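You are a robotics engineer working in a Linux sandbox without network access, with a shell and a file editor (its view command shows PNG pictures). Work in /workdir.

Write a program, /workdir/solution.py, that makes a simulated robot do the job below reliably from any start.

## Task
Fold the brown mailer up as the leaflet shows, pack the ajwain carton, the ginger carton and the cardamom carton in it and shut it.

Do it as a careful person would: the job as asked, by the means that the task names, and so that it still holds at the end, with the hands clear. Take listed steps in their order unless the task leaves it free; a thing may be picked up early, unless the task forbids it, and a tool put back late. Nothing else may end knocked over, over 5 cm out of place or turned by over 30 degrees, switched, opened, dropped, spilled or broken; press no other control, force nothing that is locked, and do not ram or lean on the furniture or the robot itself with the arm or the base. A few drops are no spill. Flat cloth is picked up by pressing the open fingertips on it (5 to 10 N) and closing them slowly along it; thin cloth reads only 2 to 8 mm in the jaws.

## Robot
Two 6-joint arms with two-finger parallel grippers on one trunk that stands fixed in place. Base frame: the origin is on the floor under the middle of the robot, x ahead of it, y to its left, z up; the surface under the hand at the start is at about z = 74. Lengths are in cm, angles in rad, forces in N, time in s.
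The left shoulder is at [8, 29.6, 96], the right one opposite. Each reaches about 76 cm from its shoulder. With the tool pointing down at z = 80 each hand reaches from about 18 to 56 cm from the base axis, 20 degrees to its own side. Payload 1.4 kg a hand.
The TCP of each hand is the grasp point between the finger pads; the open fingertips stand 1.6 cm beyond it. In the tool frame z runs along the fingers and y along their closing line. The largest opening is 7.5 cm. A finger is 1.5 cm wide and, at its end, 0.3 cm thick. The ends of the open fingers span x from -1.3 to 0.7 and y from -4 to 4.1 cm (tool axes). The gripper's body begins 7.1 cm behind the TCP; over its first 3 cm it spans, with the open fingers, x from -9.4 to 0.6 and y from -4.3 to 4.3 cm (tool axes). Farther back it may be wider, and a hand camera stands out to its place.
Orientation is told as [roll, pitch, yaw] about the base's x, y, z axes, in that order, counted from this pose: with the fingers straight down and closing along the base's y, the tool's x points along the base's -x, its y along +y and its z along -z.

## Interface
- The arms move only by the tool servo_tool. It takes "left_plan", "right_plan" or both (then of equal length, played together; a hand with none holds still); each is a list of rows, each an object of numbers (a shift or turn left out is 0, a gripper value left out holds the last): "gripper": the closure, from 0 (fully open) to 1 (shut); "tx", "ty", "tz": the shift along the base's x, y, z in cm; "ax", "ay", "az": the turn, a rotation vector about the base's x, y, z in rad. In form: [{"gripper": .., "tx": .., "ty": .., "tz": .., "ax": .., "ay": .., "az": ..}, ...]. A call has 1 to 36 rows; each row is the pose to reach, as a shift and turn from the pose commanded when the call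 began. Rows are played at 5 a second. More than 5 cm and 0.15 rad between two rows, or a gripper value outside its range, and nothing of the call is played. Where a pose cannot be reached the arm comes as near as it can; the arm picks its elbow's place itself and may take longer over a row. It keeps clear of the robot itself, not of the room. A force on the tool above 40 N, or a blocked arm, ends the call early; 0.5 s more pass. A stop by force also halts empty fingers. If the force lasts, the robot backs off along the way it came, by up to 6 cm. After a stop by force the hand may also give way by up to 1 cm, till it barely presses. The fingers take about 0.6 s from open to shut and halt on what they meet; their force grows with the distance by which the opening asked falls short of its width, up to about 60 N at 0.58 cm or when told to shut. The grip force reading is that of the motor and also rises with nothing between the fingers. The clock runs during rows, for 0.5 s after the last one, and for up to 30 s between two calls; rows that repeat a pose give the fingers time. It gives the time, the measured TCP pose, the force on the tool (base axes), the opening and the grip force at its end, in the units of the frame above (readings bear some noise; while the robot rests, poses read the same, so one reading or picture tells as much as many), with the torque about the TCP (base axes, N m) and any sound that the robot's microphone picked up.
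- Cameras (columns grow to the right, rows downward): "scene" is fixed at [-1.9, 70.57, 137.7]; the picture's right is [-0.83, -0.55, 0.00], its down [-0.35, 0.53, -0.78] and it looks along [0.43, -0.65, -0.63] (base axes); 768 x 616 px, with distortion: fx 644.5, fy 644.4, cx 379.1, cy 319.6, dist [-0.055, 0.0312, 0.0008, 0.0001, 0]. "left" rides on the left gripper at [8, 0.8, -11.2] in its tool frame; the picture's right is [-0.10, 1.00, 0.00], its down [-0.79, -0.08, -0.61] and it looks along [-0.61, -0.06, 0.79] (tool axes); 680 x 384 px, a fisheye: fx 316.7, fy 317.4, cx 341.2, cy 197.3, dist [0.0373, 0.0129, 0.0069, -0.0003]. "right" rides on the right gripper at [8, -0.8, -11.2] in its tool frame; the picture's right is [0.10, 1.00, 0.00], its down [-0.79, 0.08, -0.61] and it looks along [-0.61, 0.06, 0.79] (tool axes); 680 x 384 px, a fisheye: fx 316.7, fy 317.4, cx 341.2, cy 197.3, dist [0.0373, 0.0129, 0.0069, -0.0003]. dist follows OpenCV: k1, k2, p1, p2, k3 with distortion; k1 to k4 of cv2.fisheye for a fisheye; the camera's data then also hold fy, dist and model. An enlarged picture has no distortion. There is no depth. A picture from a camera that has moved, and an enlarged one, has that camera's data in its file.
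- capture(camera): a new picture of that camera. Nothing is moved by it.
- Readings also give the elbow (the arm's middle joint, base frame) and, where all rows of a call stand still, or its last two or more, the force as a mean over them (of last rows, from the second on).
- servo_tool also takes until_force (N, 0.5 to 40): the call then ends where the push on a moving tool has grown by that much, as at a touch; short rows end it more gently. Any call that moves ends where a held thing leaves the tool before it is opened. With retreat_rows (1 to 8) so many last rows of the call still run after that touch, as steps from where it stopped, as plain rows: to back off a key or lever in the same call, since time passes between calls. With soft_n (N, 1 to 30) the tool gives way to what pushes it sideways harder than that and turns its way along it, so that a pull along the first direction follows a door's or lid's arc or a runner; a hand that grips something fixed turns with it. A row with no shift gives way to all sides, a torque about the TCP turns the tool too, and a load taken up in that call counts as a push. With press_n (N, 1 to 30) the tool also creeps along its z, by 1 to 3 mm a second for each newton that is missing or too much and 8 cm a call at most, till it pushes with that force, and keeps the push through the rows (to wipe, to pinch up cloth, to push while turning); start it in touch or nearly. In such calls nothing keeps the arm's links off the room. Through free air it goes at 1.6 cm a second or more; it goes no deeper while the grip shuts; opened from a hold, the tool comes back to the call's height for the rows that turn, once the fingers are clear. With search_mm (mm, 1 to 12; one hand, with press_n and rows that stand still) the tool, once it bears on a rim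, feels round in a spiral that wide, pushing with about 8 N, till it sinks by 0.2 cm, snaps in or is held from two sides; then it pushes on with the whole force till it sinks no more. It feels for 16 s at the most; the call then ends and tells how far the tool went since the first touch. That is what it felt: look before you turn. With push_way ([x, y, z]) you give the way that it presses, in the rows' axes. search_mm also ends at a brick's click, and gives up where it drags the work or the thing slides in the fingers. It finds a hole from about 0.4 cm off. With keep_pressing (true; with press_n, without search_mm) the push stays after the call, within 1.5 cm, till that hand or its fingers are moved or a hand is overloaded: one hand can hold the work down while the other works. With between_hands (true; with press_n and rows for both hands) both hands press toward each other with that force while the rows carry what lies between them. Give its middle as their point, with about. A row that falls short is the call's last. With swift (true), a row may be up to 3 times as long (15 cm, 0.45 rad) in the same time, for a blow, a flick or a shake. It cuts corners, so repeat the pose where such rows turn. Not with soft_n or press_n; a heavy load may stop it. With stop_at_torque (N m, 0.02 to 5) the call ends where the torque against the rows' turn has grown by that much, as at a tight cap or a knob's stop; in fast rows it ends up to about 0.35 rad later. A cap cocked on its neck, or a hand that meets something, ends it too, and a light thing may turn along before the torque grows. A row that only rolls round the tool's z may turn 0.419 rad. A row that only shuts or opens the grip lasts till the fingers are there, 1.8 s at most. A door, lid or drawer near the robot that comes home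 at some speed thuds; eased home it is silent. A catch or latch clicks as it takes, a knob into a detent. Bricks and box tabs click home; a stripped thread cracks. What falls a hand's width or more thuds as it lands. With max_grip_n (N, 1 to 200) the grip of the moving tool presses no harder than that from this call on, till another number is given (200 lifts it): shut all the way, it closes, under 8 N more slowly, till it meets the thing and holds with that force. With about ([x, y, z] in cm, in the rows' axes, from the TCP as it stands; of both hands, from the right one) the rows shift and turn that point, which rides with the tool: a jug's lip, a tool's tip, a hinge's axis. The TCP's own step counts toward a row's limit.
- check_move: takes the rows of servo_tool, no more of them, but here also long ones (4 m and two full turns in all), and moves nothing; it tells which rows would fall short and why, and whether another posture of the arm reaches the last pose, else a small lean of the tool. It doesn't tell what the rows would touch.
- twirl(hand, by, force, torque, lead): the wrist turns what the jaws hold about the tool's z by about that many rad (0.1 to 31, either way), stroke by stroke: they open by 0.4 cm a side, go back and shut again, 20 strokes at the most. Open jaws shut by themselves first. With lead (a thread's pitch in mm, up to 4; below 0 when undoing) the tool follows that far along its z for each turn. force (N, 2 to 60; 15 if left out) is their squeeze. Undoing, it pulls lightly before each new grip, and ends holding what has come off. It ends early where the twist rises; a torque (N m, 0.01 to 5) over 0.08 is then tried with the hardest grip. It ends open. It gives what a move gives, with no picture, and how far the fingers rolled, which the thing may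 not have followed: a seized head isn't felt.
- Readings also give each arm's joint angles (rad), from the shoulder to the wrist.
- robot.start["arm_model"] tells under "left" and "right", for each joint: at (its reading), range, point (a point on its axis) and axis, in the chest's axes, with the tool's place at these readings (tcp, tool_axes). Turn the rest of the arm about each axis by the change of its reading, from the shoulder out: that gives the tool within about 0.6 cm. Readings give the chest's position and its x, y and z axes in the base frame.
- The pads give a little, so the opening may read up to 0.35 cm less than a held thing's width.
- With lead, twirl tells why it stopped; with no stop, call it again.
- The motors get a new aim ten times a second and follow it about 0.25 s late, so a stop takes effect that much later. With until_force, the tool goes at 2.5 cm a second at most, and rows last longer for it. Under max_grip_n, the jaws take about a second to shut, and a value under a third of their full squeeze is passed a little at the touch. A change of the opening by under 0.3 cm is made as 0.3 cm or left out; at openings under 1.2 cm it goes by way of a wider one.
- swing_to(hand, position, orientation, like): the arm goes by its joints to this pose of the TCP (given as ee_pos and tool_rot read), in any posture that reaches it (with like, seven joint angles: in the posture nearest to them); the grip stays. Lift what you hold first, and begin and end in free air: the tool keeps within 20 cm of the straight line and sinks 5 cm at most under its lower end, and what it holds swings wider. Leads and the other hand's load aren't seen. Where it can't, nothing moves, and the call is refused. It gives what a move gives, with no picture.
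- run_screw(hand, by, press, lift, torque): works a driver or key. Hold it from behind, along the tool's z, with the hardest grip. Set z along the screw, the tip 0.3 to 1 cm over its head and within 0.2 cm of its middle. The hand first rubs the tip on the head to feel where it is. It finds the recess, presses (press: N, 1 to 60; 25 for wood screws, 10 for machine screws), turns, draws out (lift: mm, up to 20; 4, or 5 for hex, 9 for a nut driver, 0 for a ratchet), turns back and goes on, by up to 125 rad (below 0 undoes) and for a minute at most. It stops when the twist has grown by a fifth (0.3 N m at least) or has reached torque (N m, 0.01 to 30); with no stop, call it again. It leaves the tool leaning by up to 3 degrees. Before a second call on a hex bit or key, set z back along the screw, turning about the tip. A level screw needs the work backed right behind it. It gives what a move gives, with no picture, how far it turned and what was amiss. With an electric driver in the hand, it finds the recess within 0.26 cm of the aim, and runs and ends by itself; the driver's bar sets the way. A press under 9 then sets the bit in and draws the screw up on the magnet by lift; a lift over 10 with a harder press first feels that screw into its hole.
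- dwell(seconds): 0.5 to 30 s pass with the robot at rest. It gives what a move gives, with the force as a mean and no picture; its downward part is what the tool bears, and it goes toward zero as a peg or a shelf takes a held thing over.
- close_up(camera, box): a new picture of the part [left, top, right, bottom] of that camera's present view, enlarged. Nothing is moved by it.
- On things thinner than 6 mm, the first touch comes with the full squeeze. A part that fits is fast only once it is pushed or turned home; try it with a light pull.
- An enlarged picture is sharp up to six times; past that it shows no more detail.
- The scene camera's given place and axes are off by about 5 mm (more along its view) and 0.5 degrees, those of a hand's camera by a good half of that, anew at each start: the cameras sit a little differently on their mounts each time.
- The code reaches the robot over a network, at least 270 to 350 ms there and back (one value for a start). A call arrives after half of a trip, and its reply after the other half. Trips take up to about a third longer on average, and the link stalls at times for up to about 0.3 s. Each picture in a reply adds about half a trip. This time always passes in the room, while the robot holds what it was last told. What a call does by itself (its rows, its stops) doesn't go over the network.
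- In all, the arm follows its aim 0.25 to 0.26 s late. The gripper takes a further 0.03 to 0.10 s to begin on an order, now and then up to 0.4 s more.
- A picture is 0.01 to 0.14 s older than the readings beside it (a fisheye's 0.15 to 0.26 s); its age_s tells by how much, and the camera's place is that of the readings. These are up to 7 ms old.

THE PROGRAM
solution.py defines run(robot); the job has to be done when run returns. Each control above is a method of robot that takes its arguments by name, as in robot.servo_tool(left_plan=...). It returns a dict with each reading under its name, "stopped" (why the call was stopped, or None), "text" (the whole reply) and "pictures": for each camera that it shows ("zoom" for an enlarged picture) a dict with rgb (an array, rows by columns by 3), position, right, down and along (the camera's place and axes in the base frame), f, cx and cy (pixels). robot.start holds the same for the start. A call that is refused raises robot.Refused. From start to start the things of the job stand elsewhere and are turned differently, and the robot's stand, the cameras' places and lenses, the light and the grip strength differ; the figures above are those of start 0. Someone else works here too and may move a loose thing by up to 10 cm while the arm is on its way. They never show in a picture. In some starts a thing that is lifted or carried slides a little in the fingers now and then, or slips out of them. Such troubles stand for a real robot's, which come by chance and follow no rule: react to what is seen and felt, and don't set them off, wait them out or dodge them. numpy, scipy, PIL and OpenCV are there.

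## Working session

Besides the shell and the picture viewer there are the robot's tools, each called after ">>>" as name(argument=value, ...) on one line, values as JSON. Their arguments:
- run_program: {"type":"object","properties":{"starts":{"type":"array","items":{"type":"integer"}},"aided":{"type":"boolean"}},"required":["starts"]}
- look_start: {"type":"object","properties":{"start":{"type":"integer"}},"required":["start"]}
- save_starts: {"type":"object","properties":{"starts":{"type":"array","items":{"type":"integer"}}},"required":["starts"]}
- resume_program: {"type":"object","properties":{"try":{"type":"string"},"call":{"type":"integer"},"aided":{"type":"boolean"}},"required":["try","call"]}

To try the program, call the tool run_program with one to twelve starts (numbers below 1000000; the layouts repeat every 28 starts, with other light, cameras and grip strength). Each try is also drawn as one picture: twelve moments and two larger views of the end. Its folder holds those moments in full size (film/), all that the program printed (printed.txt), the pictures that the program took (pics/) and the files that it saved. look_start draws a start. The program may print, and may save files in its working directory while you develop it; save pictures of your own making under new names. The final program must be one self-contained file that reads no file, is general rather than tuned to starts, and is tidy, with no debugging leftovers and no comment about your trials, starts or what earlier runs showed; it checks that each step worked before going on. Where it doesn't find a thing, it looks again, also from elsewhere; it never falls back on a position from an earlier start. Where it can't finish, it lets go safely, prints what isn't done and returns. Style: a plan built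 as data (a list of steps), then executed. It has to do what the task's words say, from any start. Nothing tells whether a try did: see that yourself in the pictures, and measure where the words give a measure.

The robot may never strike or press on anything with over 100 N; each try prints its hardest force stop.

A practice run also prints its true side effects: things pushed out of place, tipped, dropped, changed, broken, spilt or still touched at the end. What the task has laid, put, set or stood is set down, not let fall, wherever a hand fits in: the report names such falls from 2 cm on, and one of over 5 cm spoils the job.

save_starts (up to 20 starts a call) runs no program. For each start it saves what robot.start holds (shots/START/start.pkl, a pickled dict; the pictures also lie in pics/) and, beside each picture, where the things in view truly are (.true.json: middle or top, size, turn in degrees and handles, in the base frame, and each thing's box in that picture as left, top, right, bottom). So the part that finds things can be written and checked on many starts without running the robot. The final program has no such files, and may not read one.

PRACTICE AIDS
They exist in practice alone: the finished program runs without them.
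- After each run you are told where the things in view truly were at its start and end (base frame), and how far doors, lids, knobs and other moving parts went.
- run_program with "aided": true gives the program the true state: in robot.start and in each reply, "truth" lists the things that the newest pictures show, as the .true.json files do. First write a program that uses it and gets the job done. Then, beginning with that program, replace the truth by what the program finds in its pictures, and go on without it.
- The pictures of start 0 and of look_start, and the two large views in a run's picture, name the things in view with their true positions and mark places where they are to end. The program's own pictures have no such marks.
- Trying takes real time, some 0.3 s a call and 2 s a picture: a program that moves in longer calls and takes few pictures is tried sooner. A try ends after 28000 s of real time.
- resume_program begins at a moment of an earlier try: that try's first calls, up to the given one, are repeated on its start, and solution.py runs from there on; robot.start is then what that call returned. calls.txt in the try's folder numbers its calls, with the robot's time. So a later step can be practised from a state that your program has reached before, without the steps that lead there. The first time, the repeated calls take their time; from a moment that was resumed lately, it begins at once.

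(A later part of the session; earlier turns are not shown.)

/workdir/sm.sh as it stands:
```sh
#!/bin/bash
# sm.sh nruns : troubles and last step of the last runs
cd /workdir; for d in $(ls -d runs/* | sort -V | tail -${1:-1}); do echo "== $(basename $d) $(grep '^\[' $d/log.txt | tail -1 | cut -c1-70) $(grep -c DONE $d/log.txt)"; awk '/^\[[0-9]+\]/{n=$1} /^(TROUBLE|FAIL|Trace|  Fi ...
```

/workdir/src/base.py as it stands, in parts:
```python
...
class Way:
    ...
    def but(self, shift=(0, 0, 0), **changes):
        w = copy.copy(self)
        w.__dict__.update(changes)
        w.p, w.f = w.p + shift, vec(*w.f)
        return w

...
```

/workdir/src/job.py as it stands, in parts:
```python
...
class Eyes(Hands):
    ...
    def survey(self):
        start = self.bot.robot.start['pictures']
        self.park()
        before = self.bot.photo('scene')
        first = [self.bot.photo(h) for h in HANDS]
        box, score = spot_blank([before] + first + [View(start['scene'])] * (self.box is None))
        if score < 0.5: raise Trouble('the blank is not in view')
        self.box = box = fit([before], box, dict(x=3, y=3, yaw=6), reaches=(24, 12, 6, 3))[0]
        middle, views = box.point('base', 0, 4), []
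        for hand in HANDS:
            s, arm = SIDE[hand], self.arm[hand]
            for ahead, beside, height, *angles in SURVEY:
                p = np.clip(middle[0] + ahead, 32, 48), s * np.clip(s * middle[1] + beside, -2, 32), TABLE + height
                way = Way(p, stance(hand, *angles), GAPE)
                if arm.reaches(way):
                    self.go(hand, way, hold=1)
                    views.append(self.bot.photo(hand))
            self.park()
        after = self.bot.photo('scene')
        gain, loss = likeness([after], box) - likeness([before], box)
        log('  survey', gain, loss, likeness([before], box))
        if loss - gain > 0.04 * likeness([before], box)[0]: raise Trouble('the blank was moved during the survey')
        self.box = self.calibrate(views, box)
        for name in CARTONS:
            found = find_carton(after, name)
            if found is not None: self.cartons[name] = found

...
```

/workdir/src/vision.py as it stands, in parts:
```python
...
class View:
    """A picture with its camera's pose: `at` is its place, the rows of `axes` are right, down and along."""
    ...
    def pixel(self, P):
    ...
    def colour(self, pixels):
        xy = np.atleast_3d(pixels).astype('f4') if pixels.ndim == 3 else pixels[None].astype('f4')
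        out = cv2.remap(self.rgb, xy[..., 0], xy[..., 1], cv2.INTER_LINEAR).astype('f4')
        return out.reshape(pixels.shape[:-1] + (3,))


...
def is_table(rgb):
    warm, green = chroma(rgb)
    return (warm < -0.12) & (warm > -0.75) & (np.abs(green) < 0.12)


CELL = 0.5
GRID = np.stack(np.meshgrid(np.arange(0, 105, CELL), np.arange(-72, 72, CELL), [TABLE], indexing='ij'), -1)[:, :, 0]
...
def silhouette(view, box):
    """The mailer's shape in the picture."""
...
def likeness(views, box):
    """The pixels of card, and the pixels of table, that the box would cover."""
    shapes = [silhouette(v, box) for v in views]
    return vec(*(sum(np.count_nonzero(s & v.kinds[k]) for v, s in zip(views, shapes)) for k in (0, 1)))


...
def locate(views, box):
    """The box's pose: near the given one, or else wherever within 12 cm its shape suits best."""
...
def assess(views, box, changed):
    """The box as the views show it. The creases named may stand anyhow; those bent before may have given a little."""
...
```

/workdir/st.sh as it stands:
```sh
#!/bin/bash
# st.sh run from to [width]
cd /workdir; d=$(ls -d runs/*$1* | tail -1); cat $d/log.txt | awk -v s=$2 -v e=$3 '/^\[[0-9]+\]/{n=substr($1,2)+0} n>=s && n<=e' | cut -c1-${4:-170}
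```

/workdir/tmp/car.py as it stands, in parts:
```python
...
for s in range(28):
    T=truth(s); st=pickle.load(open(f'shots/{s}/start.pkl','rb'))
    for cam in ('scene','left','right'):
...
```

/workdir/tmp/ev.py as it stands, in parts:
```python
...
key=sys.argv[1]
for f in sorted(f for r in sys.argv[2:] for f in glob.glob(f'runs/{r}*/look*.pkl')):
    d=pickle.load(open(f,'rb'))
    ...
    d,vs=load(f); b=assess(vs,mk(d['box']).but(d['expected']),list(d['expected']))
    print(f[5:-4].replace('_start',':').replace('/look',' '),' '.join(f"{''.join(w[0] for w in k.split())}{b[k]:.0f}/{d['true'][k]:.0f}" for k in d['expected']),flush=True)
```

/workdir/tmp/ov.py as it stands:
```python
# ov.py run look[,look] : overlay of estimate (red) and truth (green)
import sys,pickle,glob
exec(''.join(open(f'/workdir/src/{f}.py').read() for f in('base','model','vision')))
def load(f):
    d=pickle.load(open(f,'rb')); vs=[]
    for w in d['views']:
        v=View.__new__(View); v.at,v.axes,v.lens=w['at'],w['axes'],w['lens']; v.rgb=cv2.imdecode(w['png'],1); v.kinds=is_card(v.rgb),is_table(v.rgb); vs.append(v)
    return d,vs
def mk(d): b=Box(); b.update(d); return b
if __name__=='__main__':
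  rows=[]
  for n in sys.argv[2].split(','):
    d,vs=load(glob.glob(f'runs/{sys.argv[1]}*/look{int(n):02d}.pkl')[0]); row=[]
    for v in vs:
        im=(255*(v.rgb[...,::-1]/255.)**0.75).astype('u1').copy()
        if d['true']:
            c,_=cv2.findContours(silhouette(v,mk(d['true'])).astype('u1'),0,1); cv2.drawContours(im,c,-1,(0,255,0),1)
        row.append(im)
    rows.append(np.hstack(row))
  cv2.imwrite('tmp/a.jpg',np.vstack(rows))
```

```bash
cd /workdir && ./sm.sh 8 170; ./st.sh 103_start63 23 28 220
```

```text
== 103_start32 [28] shut the lid call 548 t=1178 1
== 103_start34 [28] shut the lid call 590 t=1297 1
== 103_start36 [28] shut the lid call 538 t=1213 1
== 103_start41 [28] shut the lid call 613 t=1325 1
  [8] TROUBLE a move ended early: right hand out of reach, approached as far as the arm can: row 1 (row 1: the arm would meet the other arm; short by 1.2 cm and 0.035 rad
The right hand stays as it stopped: it found no way there; nothing moved
The left hand did not get clear: a move ended early: left hand out of reach, approached as far as the arm can: row 1 (row 1: the arm would meet the ot
== 103_start58 [28] shut the lid call 600 t=1341 0
  [7] TROUBLE the back stands at 66 degrees
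  [28] TROUBLE the tuck stands at -0 degrees
  [28] TROUBLE the tuck stands at -0 degrees
  [28] TROUBLE the tuck stands at 0 degrees
  [28] TROUBLE the tuck stands at -0 degrees
  [28] FAIL Trouble('the tuck stands at -0 degrees')
== 103_start63 [28] shut the lid call 632 t=1375 1
  [20] TROUBLE a move ended early: stopped in row 11 (left hand): the held thing left the tool; the commanded pose is now the measured one
  [28] TROUBLE the lid does not go all the way down
== 103_start76 [28] shut the lid call 616 t=1371 1
  [8] TROUBLE a move ended early: left hand out of reach, approached as far as the arm can: row 4 (row 4: the arm would meet the other arm; short by 1.0 cm and 0.017 rad)
== 103_start78 [28] shut the lid call 603 t=1290 1
  [1] TROUBLE a move ended early: stopped in row 10 (left hand): the held thing left the tool; the commanded pose is now the measured one
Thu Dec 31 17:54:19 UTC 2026
[23] slide the ajwain carton up to it call 540 t=1135
  look24 40.6,-1.1,-93 leak2.4 err 0.0,-0.1,0.3 lbe:84/90 rbe:85/90
  lies at ajwain [np.float64(5.337102326384027)] 5.337102326384027
  put |r 4.8,-0.3,2.4 P-0,0,-5
  put
  put |r 22.1,-4.7,11.1 P-0,0,-1
  look25 40.5,-1.0,-93 leak2.4 err 0.0,0,0.2 lbe:84/90 rbe:85/90
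  lies at ajwain [np.float64(5.3409527281478475)] 5.3409527281478475
  put M0,0 y-0 |r 4.8,-0.4,2.4 P0,0,-5
  put
  put |r 22.0,-4.6,10.9 P0,-0,0
  look26 40.6,-1.1,-93 leak2.4 err 0.0,-0.1,0.2 lbe:84/90 rbe:85/90
  lies at ajwain [np.float64(5.20345708788034)] 5.20345708788034
  end M-0.1,0 y-0
[24] slide the ginger carton up to it call 559 t=1177
  look27 40.5,-1.0,-93 leak2.3 err 0.0,0,0.2 lbe:84/90 rbe:85/90
  lies at ginger [np.float64(-5.816309491529507)] -5.816309491529507
  put M0,0 y-0 |l -5.4,-0.4,2.4 P-0,-0,-4
  put M0.1,0 y-0 ajw(5.5,0.6,1.1,3)
  put |l -22.0,-4.8,11.1 P-0,0,-1
  look28 40.6,-1.1,-93 leak2.5 err 0.0,0,0.3 lbe:84/90 rbe:85/90
  lies at ginger [np.float64(-5.8070228798120995)] -5.8070228798120995
  put M0,0 y-0 |l -5.5,-0.4,2.3 P-0,-0,-4
  put |l -5.3,-0.5,2.4 e-0.8,-0.2,0.2 P3,0,-5
  put |l -21.9,-4.7,11.0 P-0,-0,0
  look29 40.6,-1.1,-93 leak2.5 err 0.1,0,0.3 lbe:84/90 rbe:85/90
  lies at ginger [np.float64(-5.798657373508553)] -5.798657373508553
  put M0,-0.1 y-0 |l -5.4,-0.3,2.3 P-0,0,-4
  put M0.1,0 y1 Lid=-16 ajw(5.5,0.5,1.1,2) gin(-5.8,0.9,1.1,-5) car(-0.1,0.4,1.1,1) |l -5.3,-0.4,2.4 e-0.8,-0.1,0.2 P3,0,-5
  put |l -22.1,-4.5,11.0 P0,-0,0
  end
[25] fold the left lid wing call 583 t=1234
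  squeezed 0.26 M0,-0.1 y-0 |l -19.7,1.4,15.1 P-0,-0,1 |r 4.0,-5.7,5.2 P-0,0,-0
  creased 2.49 M1.8,-0.3 y-3 F=91 B=91 Lid=-0 lw=26 |l -5.0,6.0,13.8 e-0.7,0.9,-0.6 P2,-2,0 |r 4.9,-6.2,4.9 e0.9,-0.5,-0.4 P-3,1,-3
  look30 39.4,-1.5,-92 leak14.9 err 0.0,-0.2,0.3 Lid:-14/-6 lbe:84/90 lw:93/27 rbe:85/90
  end M-0.2,0 y-0 Lid=-6
[26] fold the right lid wing call 598 t=1280
  squeezed 0.35 M-0.2,0 y1 |l -3.9,-5.8,5.4 P-0,0,1 |r 19.8,1.5,15.0 P-0,1,-0
  creased 2.55 M-0.3,0 y1 B=89 Lid=-13 rw=153 |r 4.6,4.9,13.9 e0.3,-0.1,-0.5 P-1,0,-0
  look31 38.9,-1.2,-92 leak7.6 err -0.5,0.0,-0.3 lbe:84/90 lw:95/27 rbe:85/90 rw:95/91
  end M0.0,0.5 y0 Lid=-11 rw=91
[27] fold the tuck flap call 613 t=1329
  squeezed 0.31 M-0.1,0.1 y1 F=90 |l -4.0,-5.9,5.1 P-1,-0,2
  squeezed 0.26 M0.0,0.1 y0 Lid=-14 |r 6.0,8.7,23.0 P0,-0,0
  folded M-0.1,0.2 y1 B=88 Lid=-18 |r 6.0,5.1,18.7 e0,-0.6,0.5 P-3,3,-4
  look32 39.4,-1.1,-91 leak5.3 err 0.2,0,-0.6 lbe:84/90 lw:90/26 rbe:85/90 rw:88/91
  end M0,-0.2 y1 B=89 Lid=-10 Tk=57
[28] shut the lid call 632 t=1375
  pinned M1.0,0 y-2 Lid=-7 lw=21 |l -10.9,-4.9,4.9 e-1.7,-1.3,-3.0 P0,-0,-1
  pinned M1.2,0.1 y-3 |l -10.7,-5.2,4.7 e-1.9,-1.6,-3.2 P0,0,-0
  pinned |l -8.4,-3.6,8.0 P-0,-0,-19
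   Lid=-4 lw=17 |r -0.2,1.3,21.1 P0,0,-0
   Lid=1 lw=11 |r -0.3,-0.3,18.2 e-0.3,0.5,-0.1 P1,-0,-2
   Lid=-0 lw=12 |r -0.1,-0.5,15.9 e-0.1,0.4,-0.3 P1,-0,-3
   Lid=-2 lw=15 |r -0.1,0.8,15.6 e-0.1,1.6,1.0 P-1,-1,-3
   B=84 Lid=39 lw=-26 |r -0.3,1.4,14.3 e-0.3,2.1,3.8 P-8,7,-18
   M0.9,0.5 y-3 Lid=56 lw=-40 |l -8.9,-3.1,7.9 e-0.4,0.5,0.0 P3,-1,-23 |r -0.6,0.5,12.0 e-1.8,4.9,8.2 P-12,11,-27
STOP stopped in row 3 (right hand): the held thing left the tool; the commanded pose is now the measured one
   M1.3,1.1 y-9 tilt5 F=84 B=91 Lid=79 lw=-45 |l -9.2,-3.8,7.7 e-0.7,-0.2,-0.2 P4,0,-19 |r -1.2,2.4,9.5 e-2.4,7.1,6.8 P-3,-4,-12
  shut M1.2,-2.5 y-4 F=87 Lid=83 lw=-29 |l -17.6,-5.6,14.8 P0,0,0 |r -0.7,-0.3,8.5 e-0.7,1.1,0.7 P2,-3,-3
  shut M1.3,-2.6 y-4 Lid=84
  shut M1.3,-2.7 y-4 Lid=86
TROUBLE the lid does not go all the way down
  fail M1.8,-5.3 y-7 Lid=81 ajw(5.4,0.8,1.1,4) gin(-6.2,0.8,1.1,-4) car(-0.3,0.4,1.1,3)
  look33 34.4,-3.0,-99 leak2.5 err 0.4,-0.1,-0.6 Lid:107/81 Tk:56/97 lbe:84/90 lw:89/-29 rbe:85/90 rw:87/91
  shut M-0.6,-0.3 y-0 F=89 Lid=90 Tk=90 |r -0.5,-0.8,8.0 e-0.5,0.6,0.2 P3,-2,-2
  shut
  look34 34.5,-2.5,-99 leak3.0 err 0.4,-0.2,0.3 Lid:83/89 lbe:84/90 lw:89/-33 rbe:85/90 rw:87/91
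  end M-0.1,-0.4 y-0 lw=-33 ajw(5.5,1.0,1.1,4) gin(-6.2,0.8,1.1,-3) car(-0.3,0.5,1.1,4)
DONE
```

```bash
cd /workdir && for r in 32 34 36 41 58 76 78; do echo "== $r"; ./st.sh 103_start$r 22 24 150 | grep -E "lies at|put.*\|[lr] -?[3-6]\.|end .*ajw" | sed 's/np.float64//g; s/\([0-9]\.[0-9]\)[0-9]\{5,\}/\1/g' | tail -n +2 | head -9; done
```

```text
== 32
  lies at ginger [(-5.6)] -5.6
  put M0.1,0.0 y1 |l -5.2,-0.3,2.4 P-0,0,-5
  lies at ginger [(-5.7)] -5.7
  put M0,0.0 y1 |l -5.3,-0.2,2.4 P0,1,-5
  put |l -5.2,-0.3,2.4 e-0.7,0,0.2 P3,1,-5
  lies at ginger [(-5.7)] -5.7
  put M0.0,0 y1 |l -5.2,-0.2,2.4 P0,0,-5
== 34
  lies at ajwain [(5.5), (1.5)] 3.5
  lies at ginger [(-5.7)] -5.7
  put |l -5.4,-0.4,2.0 P0,0,-4
  lies at ginger [(-5.9)] -5.9
  put M-0.1,-0.2 y1 |l -5.5,-0.4,2.0 P-0,0,-4
  put M0.7,-0.1 y1 ajw(5.7,0.3,1.1,4) gin(-5.9,0.4,1.1,-1) car(0.0,0.1,1.1,1) |l -4.6,-0.5,2.0 P2,0,-4
  lies at ginger [(-5.9)] -5.9
  put M-0.1,-0.1 y0 |l -5.6,-0.5,2.0 P-0,-0,-3
  put M0.5,0 y0 ajw(5.7,0.4,1.1,4) car(0.1,0.1,1.1,1) |l -4.7,-0.6,2.1 P2,0,-5
== 36
  put M0,-0.1 y-0 |r 5.2,-0.3,2.3 P-0,-0,-4
  put M-0.2,-0.1 y-0 Lid=-16 ajw(5.9,0.3,1.1,1) car(0.3,0.1,1.1,-1) |r 4.9,-0.5,2.3 e0.4,-0.2,0.1 P-2,0,-5
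  lies at ajwain [(5.7), (-6.5)] -0.3
  lies at ginger [(-5.1)] -5.1
== 41
  lies at ajwain [(5.2)] 5.2
  lies at ginger [(-5.8)] -5.8
  put |l -5.4,-0.3,2.3 P-0,0,-4
  put M0,-0.2 y0 ajw(5.5,0.3,1.1,1) gin(-5.8,0.4,1.1,0) car(0.1,0.1,1.1,1) |l -5.1,-0.4,2.4 e-0.7,-0.1,0.2 P2,0,-5
  lies at ginger [(-5.8)] -5.8
  put M-0.1,-0.2 y0 |l -5.4,-0.2,2.3 P-0,-0,-4
  put M0,-0.2 y0 Lid=-15 ajw(5.6,0.3,1.1,1) gin(-5.7,0.4,1.1,0) car(0.2,0.2,1.1,1) |l -5.1,-0.3,2.3 e-0.6,0.0,0.1 P2,0,-5
  lies at ginger [(-5.7)] -5.7
  put M-0.2,-0.2 y0 |l -5.4,-0.3,2.3 P-0,-0,-4
== 58
  put M-0.1,-0.2 y-0 Lid=-17 ajw(5.6,0.7,1.1,2) gin(-5.6,0.6,1.1,0) car(0.1,0.4,1.1,1) |r 5.0,-0.4,2.1 P0,0,-4
  put |r 4.8,-0.6,2.1 e0.4,-0.3,-0.1 P-2,0,-4
  lies at ajwain [(5.4)] 5.4
  put M0.0,-0.1 y-0 |r 5.1,-0.4,2.1 P-0,0,-4
  put gin(-5.7,0.6,1.1,0) |r 4.8,-0.5,2.1 P-2,0,-5
  lies at ajwain [(5.5)] 5.5
  put M0.0,-0.2 y-0 |r 5.1,-0.4,2.1 P0,-0,-3
  put M-0.1,-0.2 y-0 gin(-5.6,0.6,1.1,0) |r 4.8,-0.5,2.1 e0.4,-0.2,-0.1 P-2,0,-4
  lies at ginger [(-5.6)] -5.6
== 76
  put |r 5.3,-0.3,2.1 P0,-0,-4
  put M-0.5,-0.3 y-1 ajw(5.7,0.5,1.1,1) gin(-5.7,0.8,1.1,-3) car(0.0,0.4,1.1,0) |r 4.7,-0.5,2.2 P-2,0,-4
  lies at ajwain [(5.7)] 5.7
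  put M-0.1,-0.3 y-0 |r 5.3,-0.3,2.2 P-0,0,-4
  put ajw(5.3,0.5,1.1,1) car(-0.1,0.4,1.1,0) |r 4.6,-0.4,2.2 P-2,1,-5
  lies at ajwain [(5.2)] 5.2
  lies at ginger [(-5.4)] -5.4
  put |l -5.2,-0.4,2.3 P0,0,-4
  lies at ginger [(-5.4)] -5.4
== 78
  put M0,-0.1 y0 Lid=-16 |r 5.1,-0.3,2.4 P-0,0,-5
  lies at ajwain [(5.5)] 5.5
  put M0.0,0 y0 |r 5.1,-0.3,2.4 P-0,0,-5
  lies at ajwain [(5.6)] 5.6
  put M0.1,0 y0 |r 5.3,-0.3,2.4 P-0,0,-5
  lies at ginger [(-5.4)] -5.4
  put M0.1,-0.1 y0 |l -5.1,-0.3,2.2 P-0,-0,-4
  lies at ginger [(-5.4)] -5.4
  put M0.0,-0.1 y0 |l -5.1,-0.4,2.2 P0,0,-4
```

```bash
cd /workdir && ./st.sh 103_start58 7 8 190 | grep -v short; ./st.sh 103_start58 25 28 190 | head -42
```

```text
[7] raise the back wall call 151 t=259
  holding right 25
  under |l -2.0,29.5,0.6 P0,-4,-2
  held M0.9,-2.3 y-1 B=70 Lid=8 Tk=16 |l -2.2,3.6,0.7 e-0.2,3.3,-2.4 P3,-11,-4 |r 2.6,-1.6,0.5 e0.6,-0.7,0.1 P-1,6,-27
  look8 41.1,-8.7,-24 leak0.7 err 0.2,0.5,-1.1 B:66/42 Lid:-14/8 Tk:11/16 lbe:-5/0 rbe:-11/0
TROUBLE the back stands at 66 degrees
  fail M0,-0.5 y1 B=42
  look9 41.2,-8.8,-24 leak0.3 err 0.3,0.3,-1.1 B:64/42 Lid:-14/8 Tk:11/16 lbe:-5/0 rbe:-8/0
  holding right 25
   TEXT the right forearm leant on something, up to 5 N
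  held M-0.2,-0.4 y1 B=158 Lid=-33 lbe=-68 rbe=-68 rw=-2 |l -2.0,0.3,3.1 P-0,-4,-8 |r 1.7,-0.9,0.4 P-1,0,-24
  look10 40.8,-8.8,-23 leak0.4 err 0,0.3,-0.6 lbe:-25/-38 rbe:-29/-38
  end M0.1,-0.3 y1 B=93 Lid=-16 Tk=12 lbe=-38 rbe=-38
[8] raise the front wall call 206 t=384
  holding left 25
  under F=14 B=84 |l 2.2,2.2,1.1 e0.2,-0.3,0.7 P1,0,-24 |r -3.3,-11.8,-0.1 e-0.3,0.1,-0.4 P-1,-0,1
  held M0.2,-0.1 y-0 F=151 lfe=-45 rfe=-45 |r -3.0,-0.7,3.2 P-0,3,-4
  look11 40.8,-8.8,-23 leak0.1 err -0.1,0.2,0.2 B:87/84 lbe:-25/-38 rbe:-35/-38
  end M0.1,-0.2 y-0 F=90 lfe=-24 rfe=-24
[25] fold the left lid wing call 547 t=1197
  squeezed 0.26 M0.0,0.2 y1 Lid=-17 |l -19.7,1.6,15.1 P-1,0,1 |r 3.9,-5.8,5.1 P1,-0,2
  creased 2.52 M0.3,0.2 y-1 Lid=-15 lw=152 |l -4.7,5.3,13.9 e-0.3,0.2,-0.5 P1,-0,-0
  look32 41.4,-0.4,-90 leak2.4 err -0.1,-0.2,-0.7 lbe:96/90 rbe:84/90
  end M-0.2,0.1 y1 Lid=-12 lw=91
[26] fold the right lid wing call 563 t=1243
  squeezed 0.26 M-0.2,0.3 y1 |l -4.0,-5.6,5.3 P-0,-0,0 |r 19.7,1.3,14.8 e-0.1,-0.2,-0.5 P1,-0,1
  creased 2.66 M-0.6,0.2 y2 F=90 rw=150 |l -4.2,-5.7,5.3 P1,0,-2 |r 4.6,5.0,13.5 e0.3,-0.1,-0.9 P-0,-1,0
  look33 41.5,0.2,-89 leak2.0 err -0.2,0.0,-0.1 lbe:96/90 lw:95/91 rbe:84/90 rw:96/89
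  end M0.0,0.2 y0 rw=89
[27] fold the tuck flap call 579 t=1294
  squeezed 0.26 M0.0,0.1 y0 |l -4.0,-5.7,5.2 P-0,-0,0
  squeezed 0.22 M-0.1,0.1 y0 Lid=-15 |r 5.9,8.9,22.9 P1,-0,0
  folded M-0.1,0.2 y1 B=88 Lid=-18 Tk=102 |l -4.0,-5.7,5.3 P-0,-0,-0 |r 5.6,4.7,18.3 e-0.4,-1.0,0.1 P-1,3,-3
  look34 42.0,0.3,-88 leak2.9 err 0.3,0,0.3 lbe:96/90 rbe:84/90 rw:85/89
  end M0,-0.3 y-0 B=89 Lid=-10 Tk=56
[28] shut the lid call 600 t=1341
  pinned lt=94 li=86 |l -9.1,-3.4,8.0 P0,-0,-20
   B=91 Lid=-1 Tk=62 |l -9.1,-3.4,8.0 P0,-0,-20 |r -0.1,1.3,21.0 P1,-0,0
   Lid=8 Tk=88 |r -0.3,-0.7,18.0 P1,-0,-2
   Tk=113 |r 0.2,-1.5,15.6 e0.2,-0.6,-0.6 P0,1,-3
   Tk=128 |r 0.1,-0.8,14.1 e0.1,-0.1,-0.5 P0,1,-2
STOP stopped in row 9 (right hand): the held thing left the tool; the commanded pose is now the measured one
   M0,-0.2 y1 Lid=65 Tk=122 |r -0.1,-0.7,10.4 P1,-2,-3
  
   Lid=76 Tk=101 |r 0.1,-0.9,9.0 e0.1,0.2,-0.4 P1,-3,-1
  shut M0,-0.3 y1 F=89 Lid=91 Tk=88 |l -18.5,-5.7,14.8 P2,0,-1 |r 0.1,-1.2,7.4 P1,-1,-3
  shut |r 0.2,-1.2,7.5 P1,-1,-8
  look35 41.9,0.2,-88 leak1.4 err 0.3,-0.1,-0.5 Lid:85/91 Tk:-0/88 lbe:96/90 lt:90/94 li:90/86 rbe:84/90 rw:84/89
TROUBLE the tuck stands at -0 degrees
  fail M-0.1,-0.3 y0 ajw(5.5,0.6,1.1,1) gin(-5.6,0.7,1.1,-1) car(0.1,0.4,1.1,0)
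  look36 41.9,0.1,-88 leak1.5 err 0.3,-0.1,-0.5 Lid:85/91 Tk:-0/88 lbe:96/90 lt:90/94 li:90/86 rbe:84/90 rw:83/89
  shut M-0.2,-0.3 y0 |r 0.4,-1.9,7.4 e0.4,-0.5,-0.3 P-1,0,-4
  shut
  look37 41.9,0.2,-88 leak1.5 err 0.2,-0.1,-0.5 Lid:85/92 Tk:-0/88 lbe:96/90 lt:90/94 li:90/86 rbe:84/90 rw:82/89
TROUBLE the tuck stands at -0 degrees
  fail M-0.1,-0.2 y1 ajw(5.5,0.5,1.1,1) gin(-5.7,0.6,1.1,-1) car(0.1,0.3,1.1,0)
  look38 41.9,0.2,-88 leak1.5 err 0.2,-0.1,-0.5 Lid:85/92 Tk:-0/88 lbe:96/90 lt:90/94 li:90/86 rbe:84/90 rw:82/89
  shut |r 0.4,-1.6,7.4 e0.4,-0.2,-0.3 P-1,1,-6
  shut |r 0.2,-1.6,7.5 P-0,0,-9
  look39 42.0,0.2,-88 leak1.6 err 0.2,-0.1,-0.5 Lid:85/92 Tk:0/88 lbe:96/90 lt:90/94 li:90/86 lw:87/91 rbe:84/90 rw:81/89
TROUBLE the tuck stands at 0 degrees
```

```bash
cd /workdir && python3 tmp/ov.py 103_start63 30,31,34 && cp tmp/a.jpg tmp/b.jpg; python3 - <<'E'
import sys; sys.path.insert(0,'tmp')
from ov import *
d,vs=load('runs/103_start63/look30.pkl'); b=locate(vs,mk(d['box']).but(d['expected'])); t=mk(d['true'])
print(b['x'],b['y'],b['yaw'],t['x'],t['y'],t['yaw'])
for nm,bb in(('est',b),('true',t)):
  print(nm,[(a,int(likeness(vs,bb.but({'left wing':a}))@(1,-1))) for a in range(-30,121,15)])
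E
```

```text
39.48317961938275 -1.4642319951365501 -91.9389439088375 39.421865775958686 -1.2924650409127203 -92.22867869007973
est [(-30, 16478), (-15, 16403), (0, 16822), (15, 18067), (30, 18732), (45, 18734), (60, 18711), (75, 18639), (90, 18572), (105, 18548), (120, 18608)]
true [(-30, 17926), (-15, 18199), (0, 19297), (15, 20550), (30, 20578), (45, 20554), (60, 20440), (75, 20311), (90, 20186), (105, 20116), (120, 20144)]Traceback (most recent call last):
  File "/workdir/tmp/ov.py", line 20, in <module>
    cv2.imwrite('tmp/a.jpg',np.vstack(rows))
                            ~~~~~~~~~^^^^^^
    return _nx.concatenate(arrs, 0, dtype=dtype, casting=casting)
           ~~~~~~~~~~~~~~~^^^^^^^^^^^^^^^^^^^^^^^^^^^^^^^^^^^^^^^
ValueError: all the input array dimensions except for the concatenation axis must match exactly, but along dimension 1, the array at index 0 has size 1360 and the array at index 2 has size 2720
```

```bash
cd /workdir && cat > tmp/ov2.py <<'E'
# ov2.py file.. : views of looks, two per row, truth outline in green
import sys; sys.path.insert(0,'tmp')
from ov import *
ims=[]
for a in sys.argv[1:]:
    r,n,*sel=a.split(':'); d,vs=load(glob.glob(f'runs/{r}*/look{int(n):02d}.pkl')[0])
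    for i,v in enumerate(vs):
        if sel and str(i) not in sel[0]: continue
        im=(255*(v.rgb[...,::-1]/255.)**0.75).astype('u1').copy()
        if d['true']:
            c,_=cv2.findContours(silhouette(v,mk(d['true'])).astype('u1'),0,1); cv2.drawContours(im,c,-1,(0,255,0),1)
        ims.append(im)
ims+=[ims[0]*0]*(len(ims)%2)
cv2.imwrite('tmp/a.jpg',np.vstack([np.hstack(ims[i:i+2]) for i in range(0,len(ims),2)]))
E
python3 tmp/ov2.py 103_start63:30 103_start58:35
```

```text
(no output)
```

View /workdir/tmp/a.jpg

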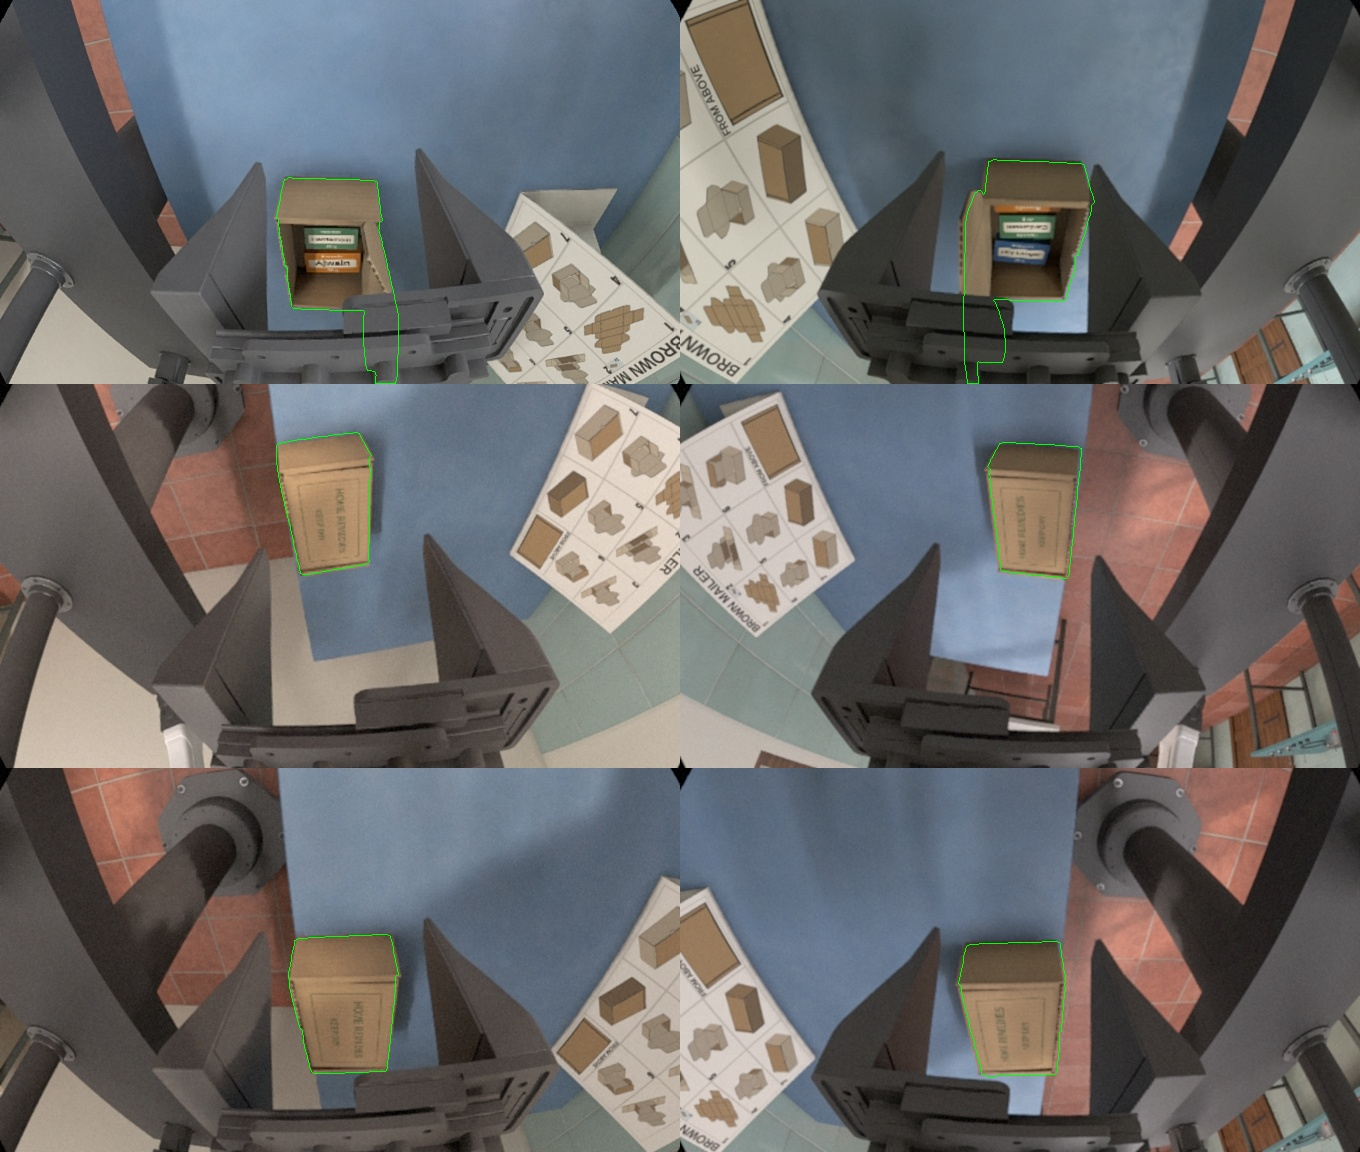

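```bash
cd /workdir && cat > tmp/edge.py <<'E'
import sys; sys.path.insert(0,'tmp')
from ov import *
import os,json
ims=[]
for s in range(28):
    st=pickle.load(open(f'shots/{s}/start.pkl','rb')); v=View(st['pictures']['scene'])
    rgb=v.colour(v.pixel(GRID)); t=is_table(rgb)
    rows=np.where(t[:,60:230].sum(1)>25)[0]; cols=np.where(t[60:130].sum(0)>15)[0]
    print(s,'x from',rows[0]*CELL,'y',cols[0]*CELL-72,cols[-1]*CELL-72,end=' | ' if s%3<2 else '\n')
    im=rgb[::-1,::-1,::-1].astype('u1').copy()[30:]; cv2.putText(im,str(s),(2,14),0,.5,(0,255,255),1)
    cv2.rectangle(im,(144-20,180-int(45.7*2)),(144+20,180-int(34.3*2)),(0,0,255),1); ims.append(im)
cv2.imwrite('tmp/a.jpg',np.vstack([np.hstack(ims[i:i+5]+[ims[0]*0]*(5-len(ims[i:i+5]))) for i in range(0,28,5)]))
E
python3 tmp/edge.py
```

```text
0 x from 20.5 y -65.0 63.5 | 1 x from 24.5 y -33.5 66.5 | 2 x from 35.5 y -50.0 71.0
3 x from 18.5 y -56.5 60.5 | 4 x from 26.0 y -49.5 66.5 | 5 x from 24.0 y -37.0 68.5
6 x from 17.5 y -63.5 55.0 | 7 x from 16.0 y -56.0 59.5 | 8 x from 0.0 y -50.0 63.5
9 x from 13.5 y -53.5 55.0 | 10 x from 20.5 y -40.0 57.5 | 11 x from 13.0 y -57.0 54.0
12 x from 18.5 y -60.0 57.0 | 13 x from 20.0 y -60.0 56.0 | 14 x from 20.5 y -41.0 47.0
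15 x from 20.5 y -39.0 71.5 | 16 x from 24.0 y -68.0 40.5 | 17 x from 29.5 y -64.0 66.0
18 x from 20.0 y -42.0 55.5 | 19 x from 21.0 y -60.0 67.5 | 20 x from 16.5 y -44.0 71.5
21 x from 17.0 y -72.0 52.5 | 22 x from 20.5 y -72.0 55.5 | 23 x from 24.5 y -56.0 55.0
24 x from 25.5 y -43.0 71.5 | 25 x from 19.5 y -41.5 67.0 | 26 x from 25.5 y -45.5 68.5
27 x from 24.5 y -60.5 54.5 | 
```

View /workdir/tmp/a.jpg

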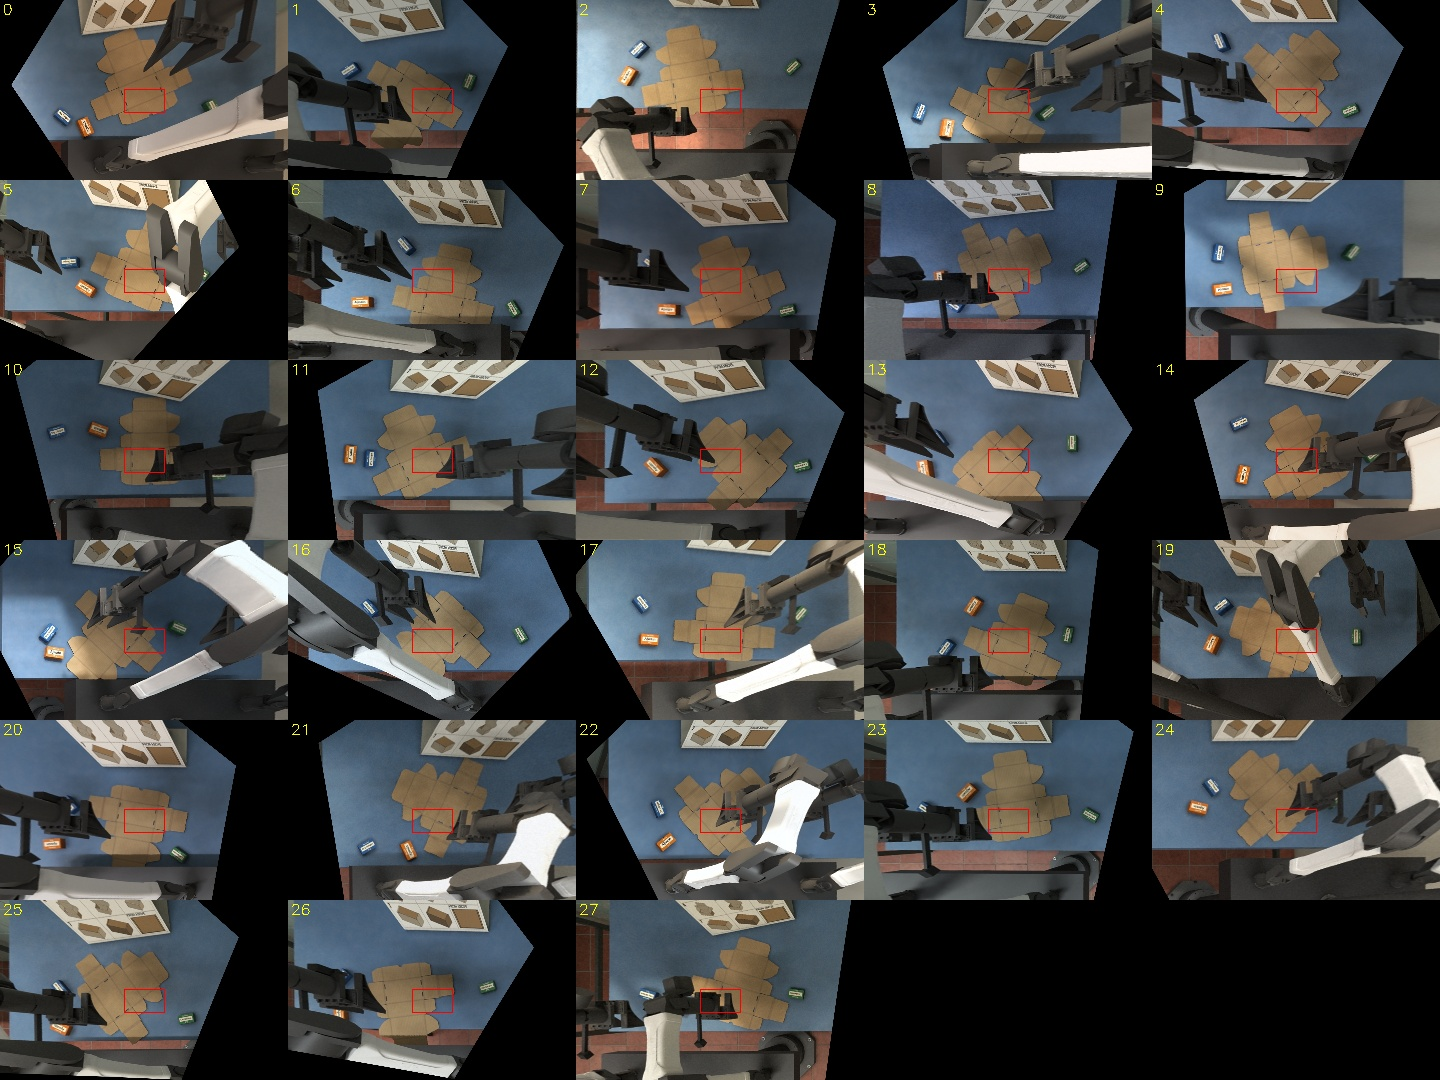

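```bash
cd /workdir && ./st.sh 103_start58 4 7 150 | head -32; for r in 41 76; do ./st.sh 103_start$r 8 8 200 | grep -v short\ [-0-9]; done; for d in runs/103_*; do ./st.sh $(basename $d) 7 8 170 | grep -E "held.*B=|under .*B=" | cut -c1-150; done
```

```text
[4] lay the blank across the table call 107 t=151
  look4 40.1,-4.5,-29 leak0.2 err 0.2,0.2,-0.7
  look5 40.8,-6.9,-21 leak0.3 err 0.1,0.2,-0.9
  end M-0.1,-0.2 y1
[5] lift the edge of the front wall call 119 t=180
  holding left 24
  squeezed 6.81 |l -2.9,4.7,0.9 e0.1,-0.2,0.5 P-1,-0,-24 |r -4.1,-6.5,0.2 P0,-1,-20
  prised F=36 |r -4.4,-6.3,0.6 e-0.4,-0.3,0.0 P1,0,-19
  look6 40.9,-6.8,-21 leak0.3 err 0.3,0.2,-0.9
  end M-0.2,-0.3 y1 F=12
[6] lift the edge of the tuck flap call 136 t=222
  holding right 26
  squeezed 6.22 |l -1.9,23.9,0.5 e0.1,-0.4,0.2 P-0,1,-20 |r 1.8,-0.8,0.4 P-1,-0,-24
  prised Tk=34 |l -1.9,23.6,0.8 e0.1,-0.6,0.3 P1,1,-21
  look7 40.9,-6.7,-21 leak0.4 err 0.2,0.3,-0.8
  end M-0.1,-0.4 y1 Tk=11
[7] raise the back wall call 151 t=259
  holding right 25
  under |l -2.0,29.5,0.6 P0,-4,-2
  short -13.2 push 12 felt 19  F12.1 B70.5
  short -12.8 push 8 felt 17  F12.1 B70.5
  short -13.2 push 5 felt 12  F12.2 B70.5
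  short -13.2 push 5 felt 13  F12.2 B70.5
  short -13.2 push 5 felt 13  F12.2 B70.5
  short -13.2 push 5 felt 13  F12.2 B70.5
  short -13.2 push 5 felt 13  F12.2 B70.5
  short -13.2 push 5 felt 13  F12.2 B70.4
  short -13.2 push 5 felt 13  F12.2 B70.4
  held M0.9,-2.3 y-1 B=70 Lid=8 Tk=16 |l -2.2,3.6,0.7 e-0.2,3.3,-2.4 P3,-11,-4 |r 2.6,-1.6,0.5 e0.6,-0.7,0.1 P-1,6,-27
  look8 41.1,-8.7,-24 leak0.7 err 0.2,0.5,-1.1 B:66/42 Lid:-14/8 Tk:11/16 lbe:-5/0 rbe:-11/0
TROUBLE the back stands at 66 degrees
  fail M0,-0.5 y1 B=42
[8] raise the front wall call 219 t=391
  holding right 24
  under F=13 B=86 |l 2.8,-11.7,0.4 P-0,2,-1 |r -1.9,1.9,0.5 e0.1,-0.6,0.1 P-0,1,-23
STOP left hand out of reach, approached as far as the arm can: row 8 (row 8: the arm would meet the other arm; short by 0.8 cm and 0.0 
STOP left hand out of reach, approached as far as the arm can: row 6 (row 6: the arm would meet the other arm; short by 0.7 cm and 0.01
STOP right hand out of reach, approached as far as the arm can: row 1 (row 1: the arm would meet the other arm; short by 1.2 cm and 0.0
TROUBLE a move ended early: right hand out of reach, approached as far as the arm can: row 1 (row 1: the arm would meet the other arm; short by 1.2 cm and 0.035 rad)
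  fail F=134 B=84 lfe=-1 rfe=-1 |l 2.8,-1.8,4.6 P0,0,-0 |r -2.0,2.1,0.8 e-0.3,-0.1,0.8 P-1,-1,-3
STOP left hand out of reach, approached as far as the arm can: row 7 (row 7: the arm would meet the other arm; short by 1.2 cm and 0.12
STOP left hand out of reach, approached as far as the arm can: row 1 (row 1: the arm would meet the other arm; short by 1.0 cm and 0.08
STOP left hand out of reach, approached as far as the arm can: row 1 (row 1: the arm would meet the other arm; short by 0.8 cm and 0.05
  look12 40.0,6.5,196 leak0.3 err 0.5,0.0,-0.6 F:139/78 lfe:95/-1 rfe:-54/-1
  holding right 24
STOP left hand out of reach, approached as far as the arm can: row 9 (row 9: the arm would meet the other arm; short by 0.9 cm and 0.0 
  held M0.4,-0.1 y1 F=150 B=81 lfe=-43 lbe=-32 rfe=-43 rbe=-31 |l 2.8,-0.4,3.5 P0,3,-6 |r -2.0,2.0,0.7 e0,-0.6,0.3 P-0,0,-20
  look13 39.9,6.3,197 leak0.2 err 0.2,-0.1,-0.4
  end M0.2,-0.2 y0 F=90 lfe=-23 rfe=-23
[8] raise the front wall call 215 t=391
  holding left 26
  under B=86 |l 2.0,2.5,1.0 e0.0,-0.1,0.6 P1,-0,-24 |r -3.1,-11.6,0.3 P-0,0,0
STOP right hand out of reach, approached as far as the arm can: row 1 (row 1: the arm would meet the other arm; short by 0.6 cm and 0.0
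STOP left hand out of reach, approached as far as the arm can: row 5 (row 5: the arm would meet the other arm; short by 1.6 cm and 0.03
STOP left hand out of reach, approached as far as the arm can: row 4 (row 4: the arm would meet the other arm; short by 1.0 cm and 0.01
TROUBLE a move ended early: left hand out of reach, approached as far as the arm can: row 4 (row 4: the arm would meet the other arm; short by 1.0 cm and 0.017 rad)
  fail M-0.2,0.3 y-1 F=145 lfe=-29 rfe=-29 |l 1.9,2.5,0.8 P0,-0,-1 |r -2.9,-0.7,3.9 P-0,1,-0
  look10 41.4,-6.4,-15 leak0.2 err 0.4,0,-0.4 F:121/90 lfe:-52/-25 rfe:95/-25 rbe:-31/-38
  holding left 25
  held M-0.4,-0.1 y0 F=150 B=81 lfe=-44 rfe=-44 |l 2.1,2.6,1.0 e0.1,0.0,0.6 P0,-0,-24 |r -2.8,-0.3,3.6 P-0,3,-6
  look11 41.4,-6.3,-15 leak0.1 err 0.4,0.0,-0.4 rbe:-32/-38
  end F=90 lfe=-25 rfe=-25
  held M-0.1,-0.1 y-1 B=160 Lid=-37 Tk=16 lbe=-75 lw=-3 rbe=-75 |r 2.0,0.5,2.9 P0,-8,-16
  under F=13 B=88 |l 2.9,-11.7,0.3 P0,1,-0 |r -2.0,2.5,1.2 e0,0,0.8 P-1,-0,-24
  held M-0.3,-1.1 y1 B=156 Lid=-31 Tk=16 lbe=-60 rbe=-60 |l -2.2,-1.4,0.4 e-0.2,-0.5,0.0 P1,4,-26 |r 2.0,0.1,3.0 P1,-5,-11
  under F=13 B=85 |l 3.1,-11.8,0.1 P-0,1,0 |r -2.1,2.1,0.6 e-0.1,-0.4,0.2 P-0,0,-23
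  held M-0.1,-0.6 y-1 B=155 Lid=-28 lbe=-60 lw=-1 rbe=-60 |r 2.1,0.3,3.0 P0,-2,-6
  under F=14 B=85 |l 2.8,-11.7,0.3 P0,1,0 |r -2.1,2.5,0.9 e-0.1,-0.1,0.5 P-0,0,-24
  held M0.2,-0.4 y-0 B=157 Lid=-30 lbe=-64 lw=-3 rbe=-64 |l -1.8,-0.9,0.5 P1,-0,-24 |r 1.9,0.1,3.2 P1,-5,-12
  under F=13 B=86 |l 2.8,-11.7,0.4 P-0,2,-1 |r -1.9,1.9,0.5 e0.1,-0.6,0.1 P-0,1,-23
  held M0.4,-0.1 y1 F=150 B=81 lfe=-43 lbe=-32 rfe=-43 rbe=-31 |l 2.8,-0.4,3.5 P0,3,-6 |r -2.0,2.0,0.7 e0,-0.6,0.3 P-0,0,-20
  held M0.9,-2.3 y-1 B=70 Lid=8 Tk=16 |l -2.2,3.6,0.7 e-0.2,3.3,-2.4 P3,-11,-4 |r 2.6,-1.6,0.5 e0.6,-0.7,0.1 P-1,6,-27
  held M-0.2,-0.4 y1 B=158 Lid=-33 lbe=-68 rbe=-68 rw=-2 |l -2.0,0.3,3.1 P-0,-4,-8 |r 1.7,-0.9,0.4 P-1,0,-24
  under F=14 B=84 |l 2.2,2.2,1.1 e0.2,-0.3,0.7 P1,0,-24 |r -3.3,-11.8,-0.1 e-0.3,0.1,-0.4 P-1,-0,1
  held M-0.1,-0.2 y0 B=158 Lid=-33 lbe=-68 rbe=-68 rw=-2 |l -2.1,0.5,2.9 P1,-4,-7
  under B=86 |l 2.0,2.4,1.1 e0.0,-0.2,0.7 P1,-0,-25 |r -2.8,-11.7,0.4 P-0,1,-0
  held M-0.3,-0.5 y-0 B=156 Lid=-33 Tk=16 lbe=-63 rbe=-63 rw=-1 |l -2.2,0.4,3.0 P1,-4,-7
  under B=86 |l 2.0,2.5,1.0 e0.0,-0.1,0.6 P1,-0,-24 |r -3.1,-11.6,0.3 P-0,0,0
  held M-0.4,-0.1 y0 F=150 B=81 lfe=-44 rfe=-44 |l 2.1,2.6,1.0 e0.1,0.0,0.6 P0,-0,-24 |r -2.8,-0.3,3.6 P-0,3,-6
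  held M-0.4,-0.9 y0 B=156 Lid=-32 Tk=16 lbe=-62 lw=-3 rbe=-62 |l -2.3,-1.4,0.6 e-0.3,-0.5,0.2 P2,4,-27 |r 1.9,0.3,2.9 P0,-7,-15
  under F=13 B=85 |l 2.9,-11.7,0.3 P0,1,-1 |r -1.9,2.2,0.8 e0.1,-0.3,0.4 P-0,0,-24
```

```bash
cd /workdir && cat > tmp/t2.py <<'E'
import sys,glob; sys.path.insert(0,'tmp')
from ov import *
for f in sorted(f for r in sys.argv[1:] for f in glob.glob(f'runs/{r}*/look*.pkl')):
    d=pickle.load(open(f,'rb'))
    if 'lid' not in d['expected'] or 'tuck' not in d['expected'] or d['expected']['lid']>0: continue
    d,vs=load(f); e=dict(d['expected'],**{'left wing':93,'right wing':93}); b=assess(vs,mk(d['box']).but(e),list(e))
    s=lambda k,a:int(likeness(vs,b.but({k:a}))@(1,-1)-likeness(vs,b)@(1,-1))
    print(f[5:-4].replace('_start',':').replace('/look',' '),' '.join(f"{''.join(w[0] for w in k.split())}{b[k]:.0f}/{d['true'][k]:.0f}" for k in e),[s(k,a) for k in('left wing','right wing') for a in (25,60,93)],flush=True)
E
(python3 tmp/t2.py 103 > tmp/e0.txt & python3 tmp/t2.py 101_start4 101_start5 098 > tmp/e1.txt; wait); cat tmp/e0.txt tmp/e1.txt; python3 tmp/ov2.py 103_start63:32:01 103_start63:34:01
```

```text
103:32 29 l-11/-12 t56/56 lw87/89 rw87/91 [-903, -348, 6, -1274, -334, -8]
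103:34 31 l-10/-11 t56/56 lw83/87 rw88/90 [-1040, -290, -109, -1277, -495, 9]
103:36 27 l-10/-11 t56/57 lw90/90 rw88/90 [-923, -368, -4, -951, -211, 18]
103:41 33 l-8/-10 t56/57 lw88/91 rw89/91 [-1028, -220, -33, -1275, -276, -9]
103:58 34 l-9/-10 t55/56 lw93/91 rw85/89 [-1026, -165, -2, -1421, -314, -37]
103:63 32 l-9/-10 t57/57 lw26/26 rw88/91 [59, -945, -1302, -914, -348, 47]
103:63 33 l94/81 t74/97 lw-54/-29 rw93/91 [-3711, -3494, -3217, -1805, -655, 0]
103:76 33 l-11/-12 t56/56 lw92/90 rw88/90 [-1323, -281, 0, -1603, -339, -39]
103:78 31 l-8/-10 t56/57 lw88/88 rw86/88 [-909, -361, -48, -1085, -269, -3]
098:0 26 l-11/-12 t55/56 lw93/92 rw90/92 [-1403, -481, 2, -1135, -343, 14]
098:12 26 l-7/-8 t55/55 lw89/92 rw93/94 [-890, -128, -16, -1102, -555, 6]
098:21 25 l-8/-9 t56/57 lw90/92 rw88/91 [-618, -212, -22, -922, -369, 10]
098:21 26 l-8/-9 t56/57 lw90/92 rw88/91 [-753, -195, -19, -1030, -417, 17]
098:5 27 l-11/-12 t56/56 lw92/92 rw90/92 [-1045, -454, 2, -1111, -348, 16]
101:41 32 l-9/-10 t56/56 lw89/91 rw87/89 [-869, -221, -24, -1341, -275, -42]
101:44 26 l-9/-10 t55/55 lw89/91 rw88/90 [-890, -381, -6, -1072, -449, 40]
101:47 24 l-9/-10 t55/55 lw87/89 rw87/90 [-1010, -437, -16, -1082, -286, 33]
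101:54 28 l-10/-11 t56/56 lw89/92 rw87/90 [-982, -395, -14, -1075, -224, -7]
```

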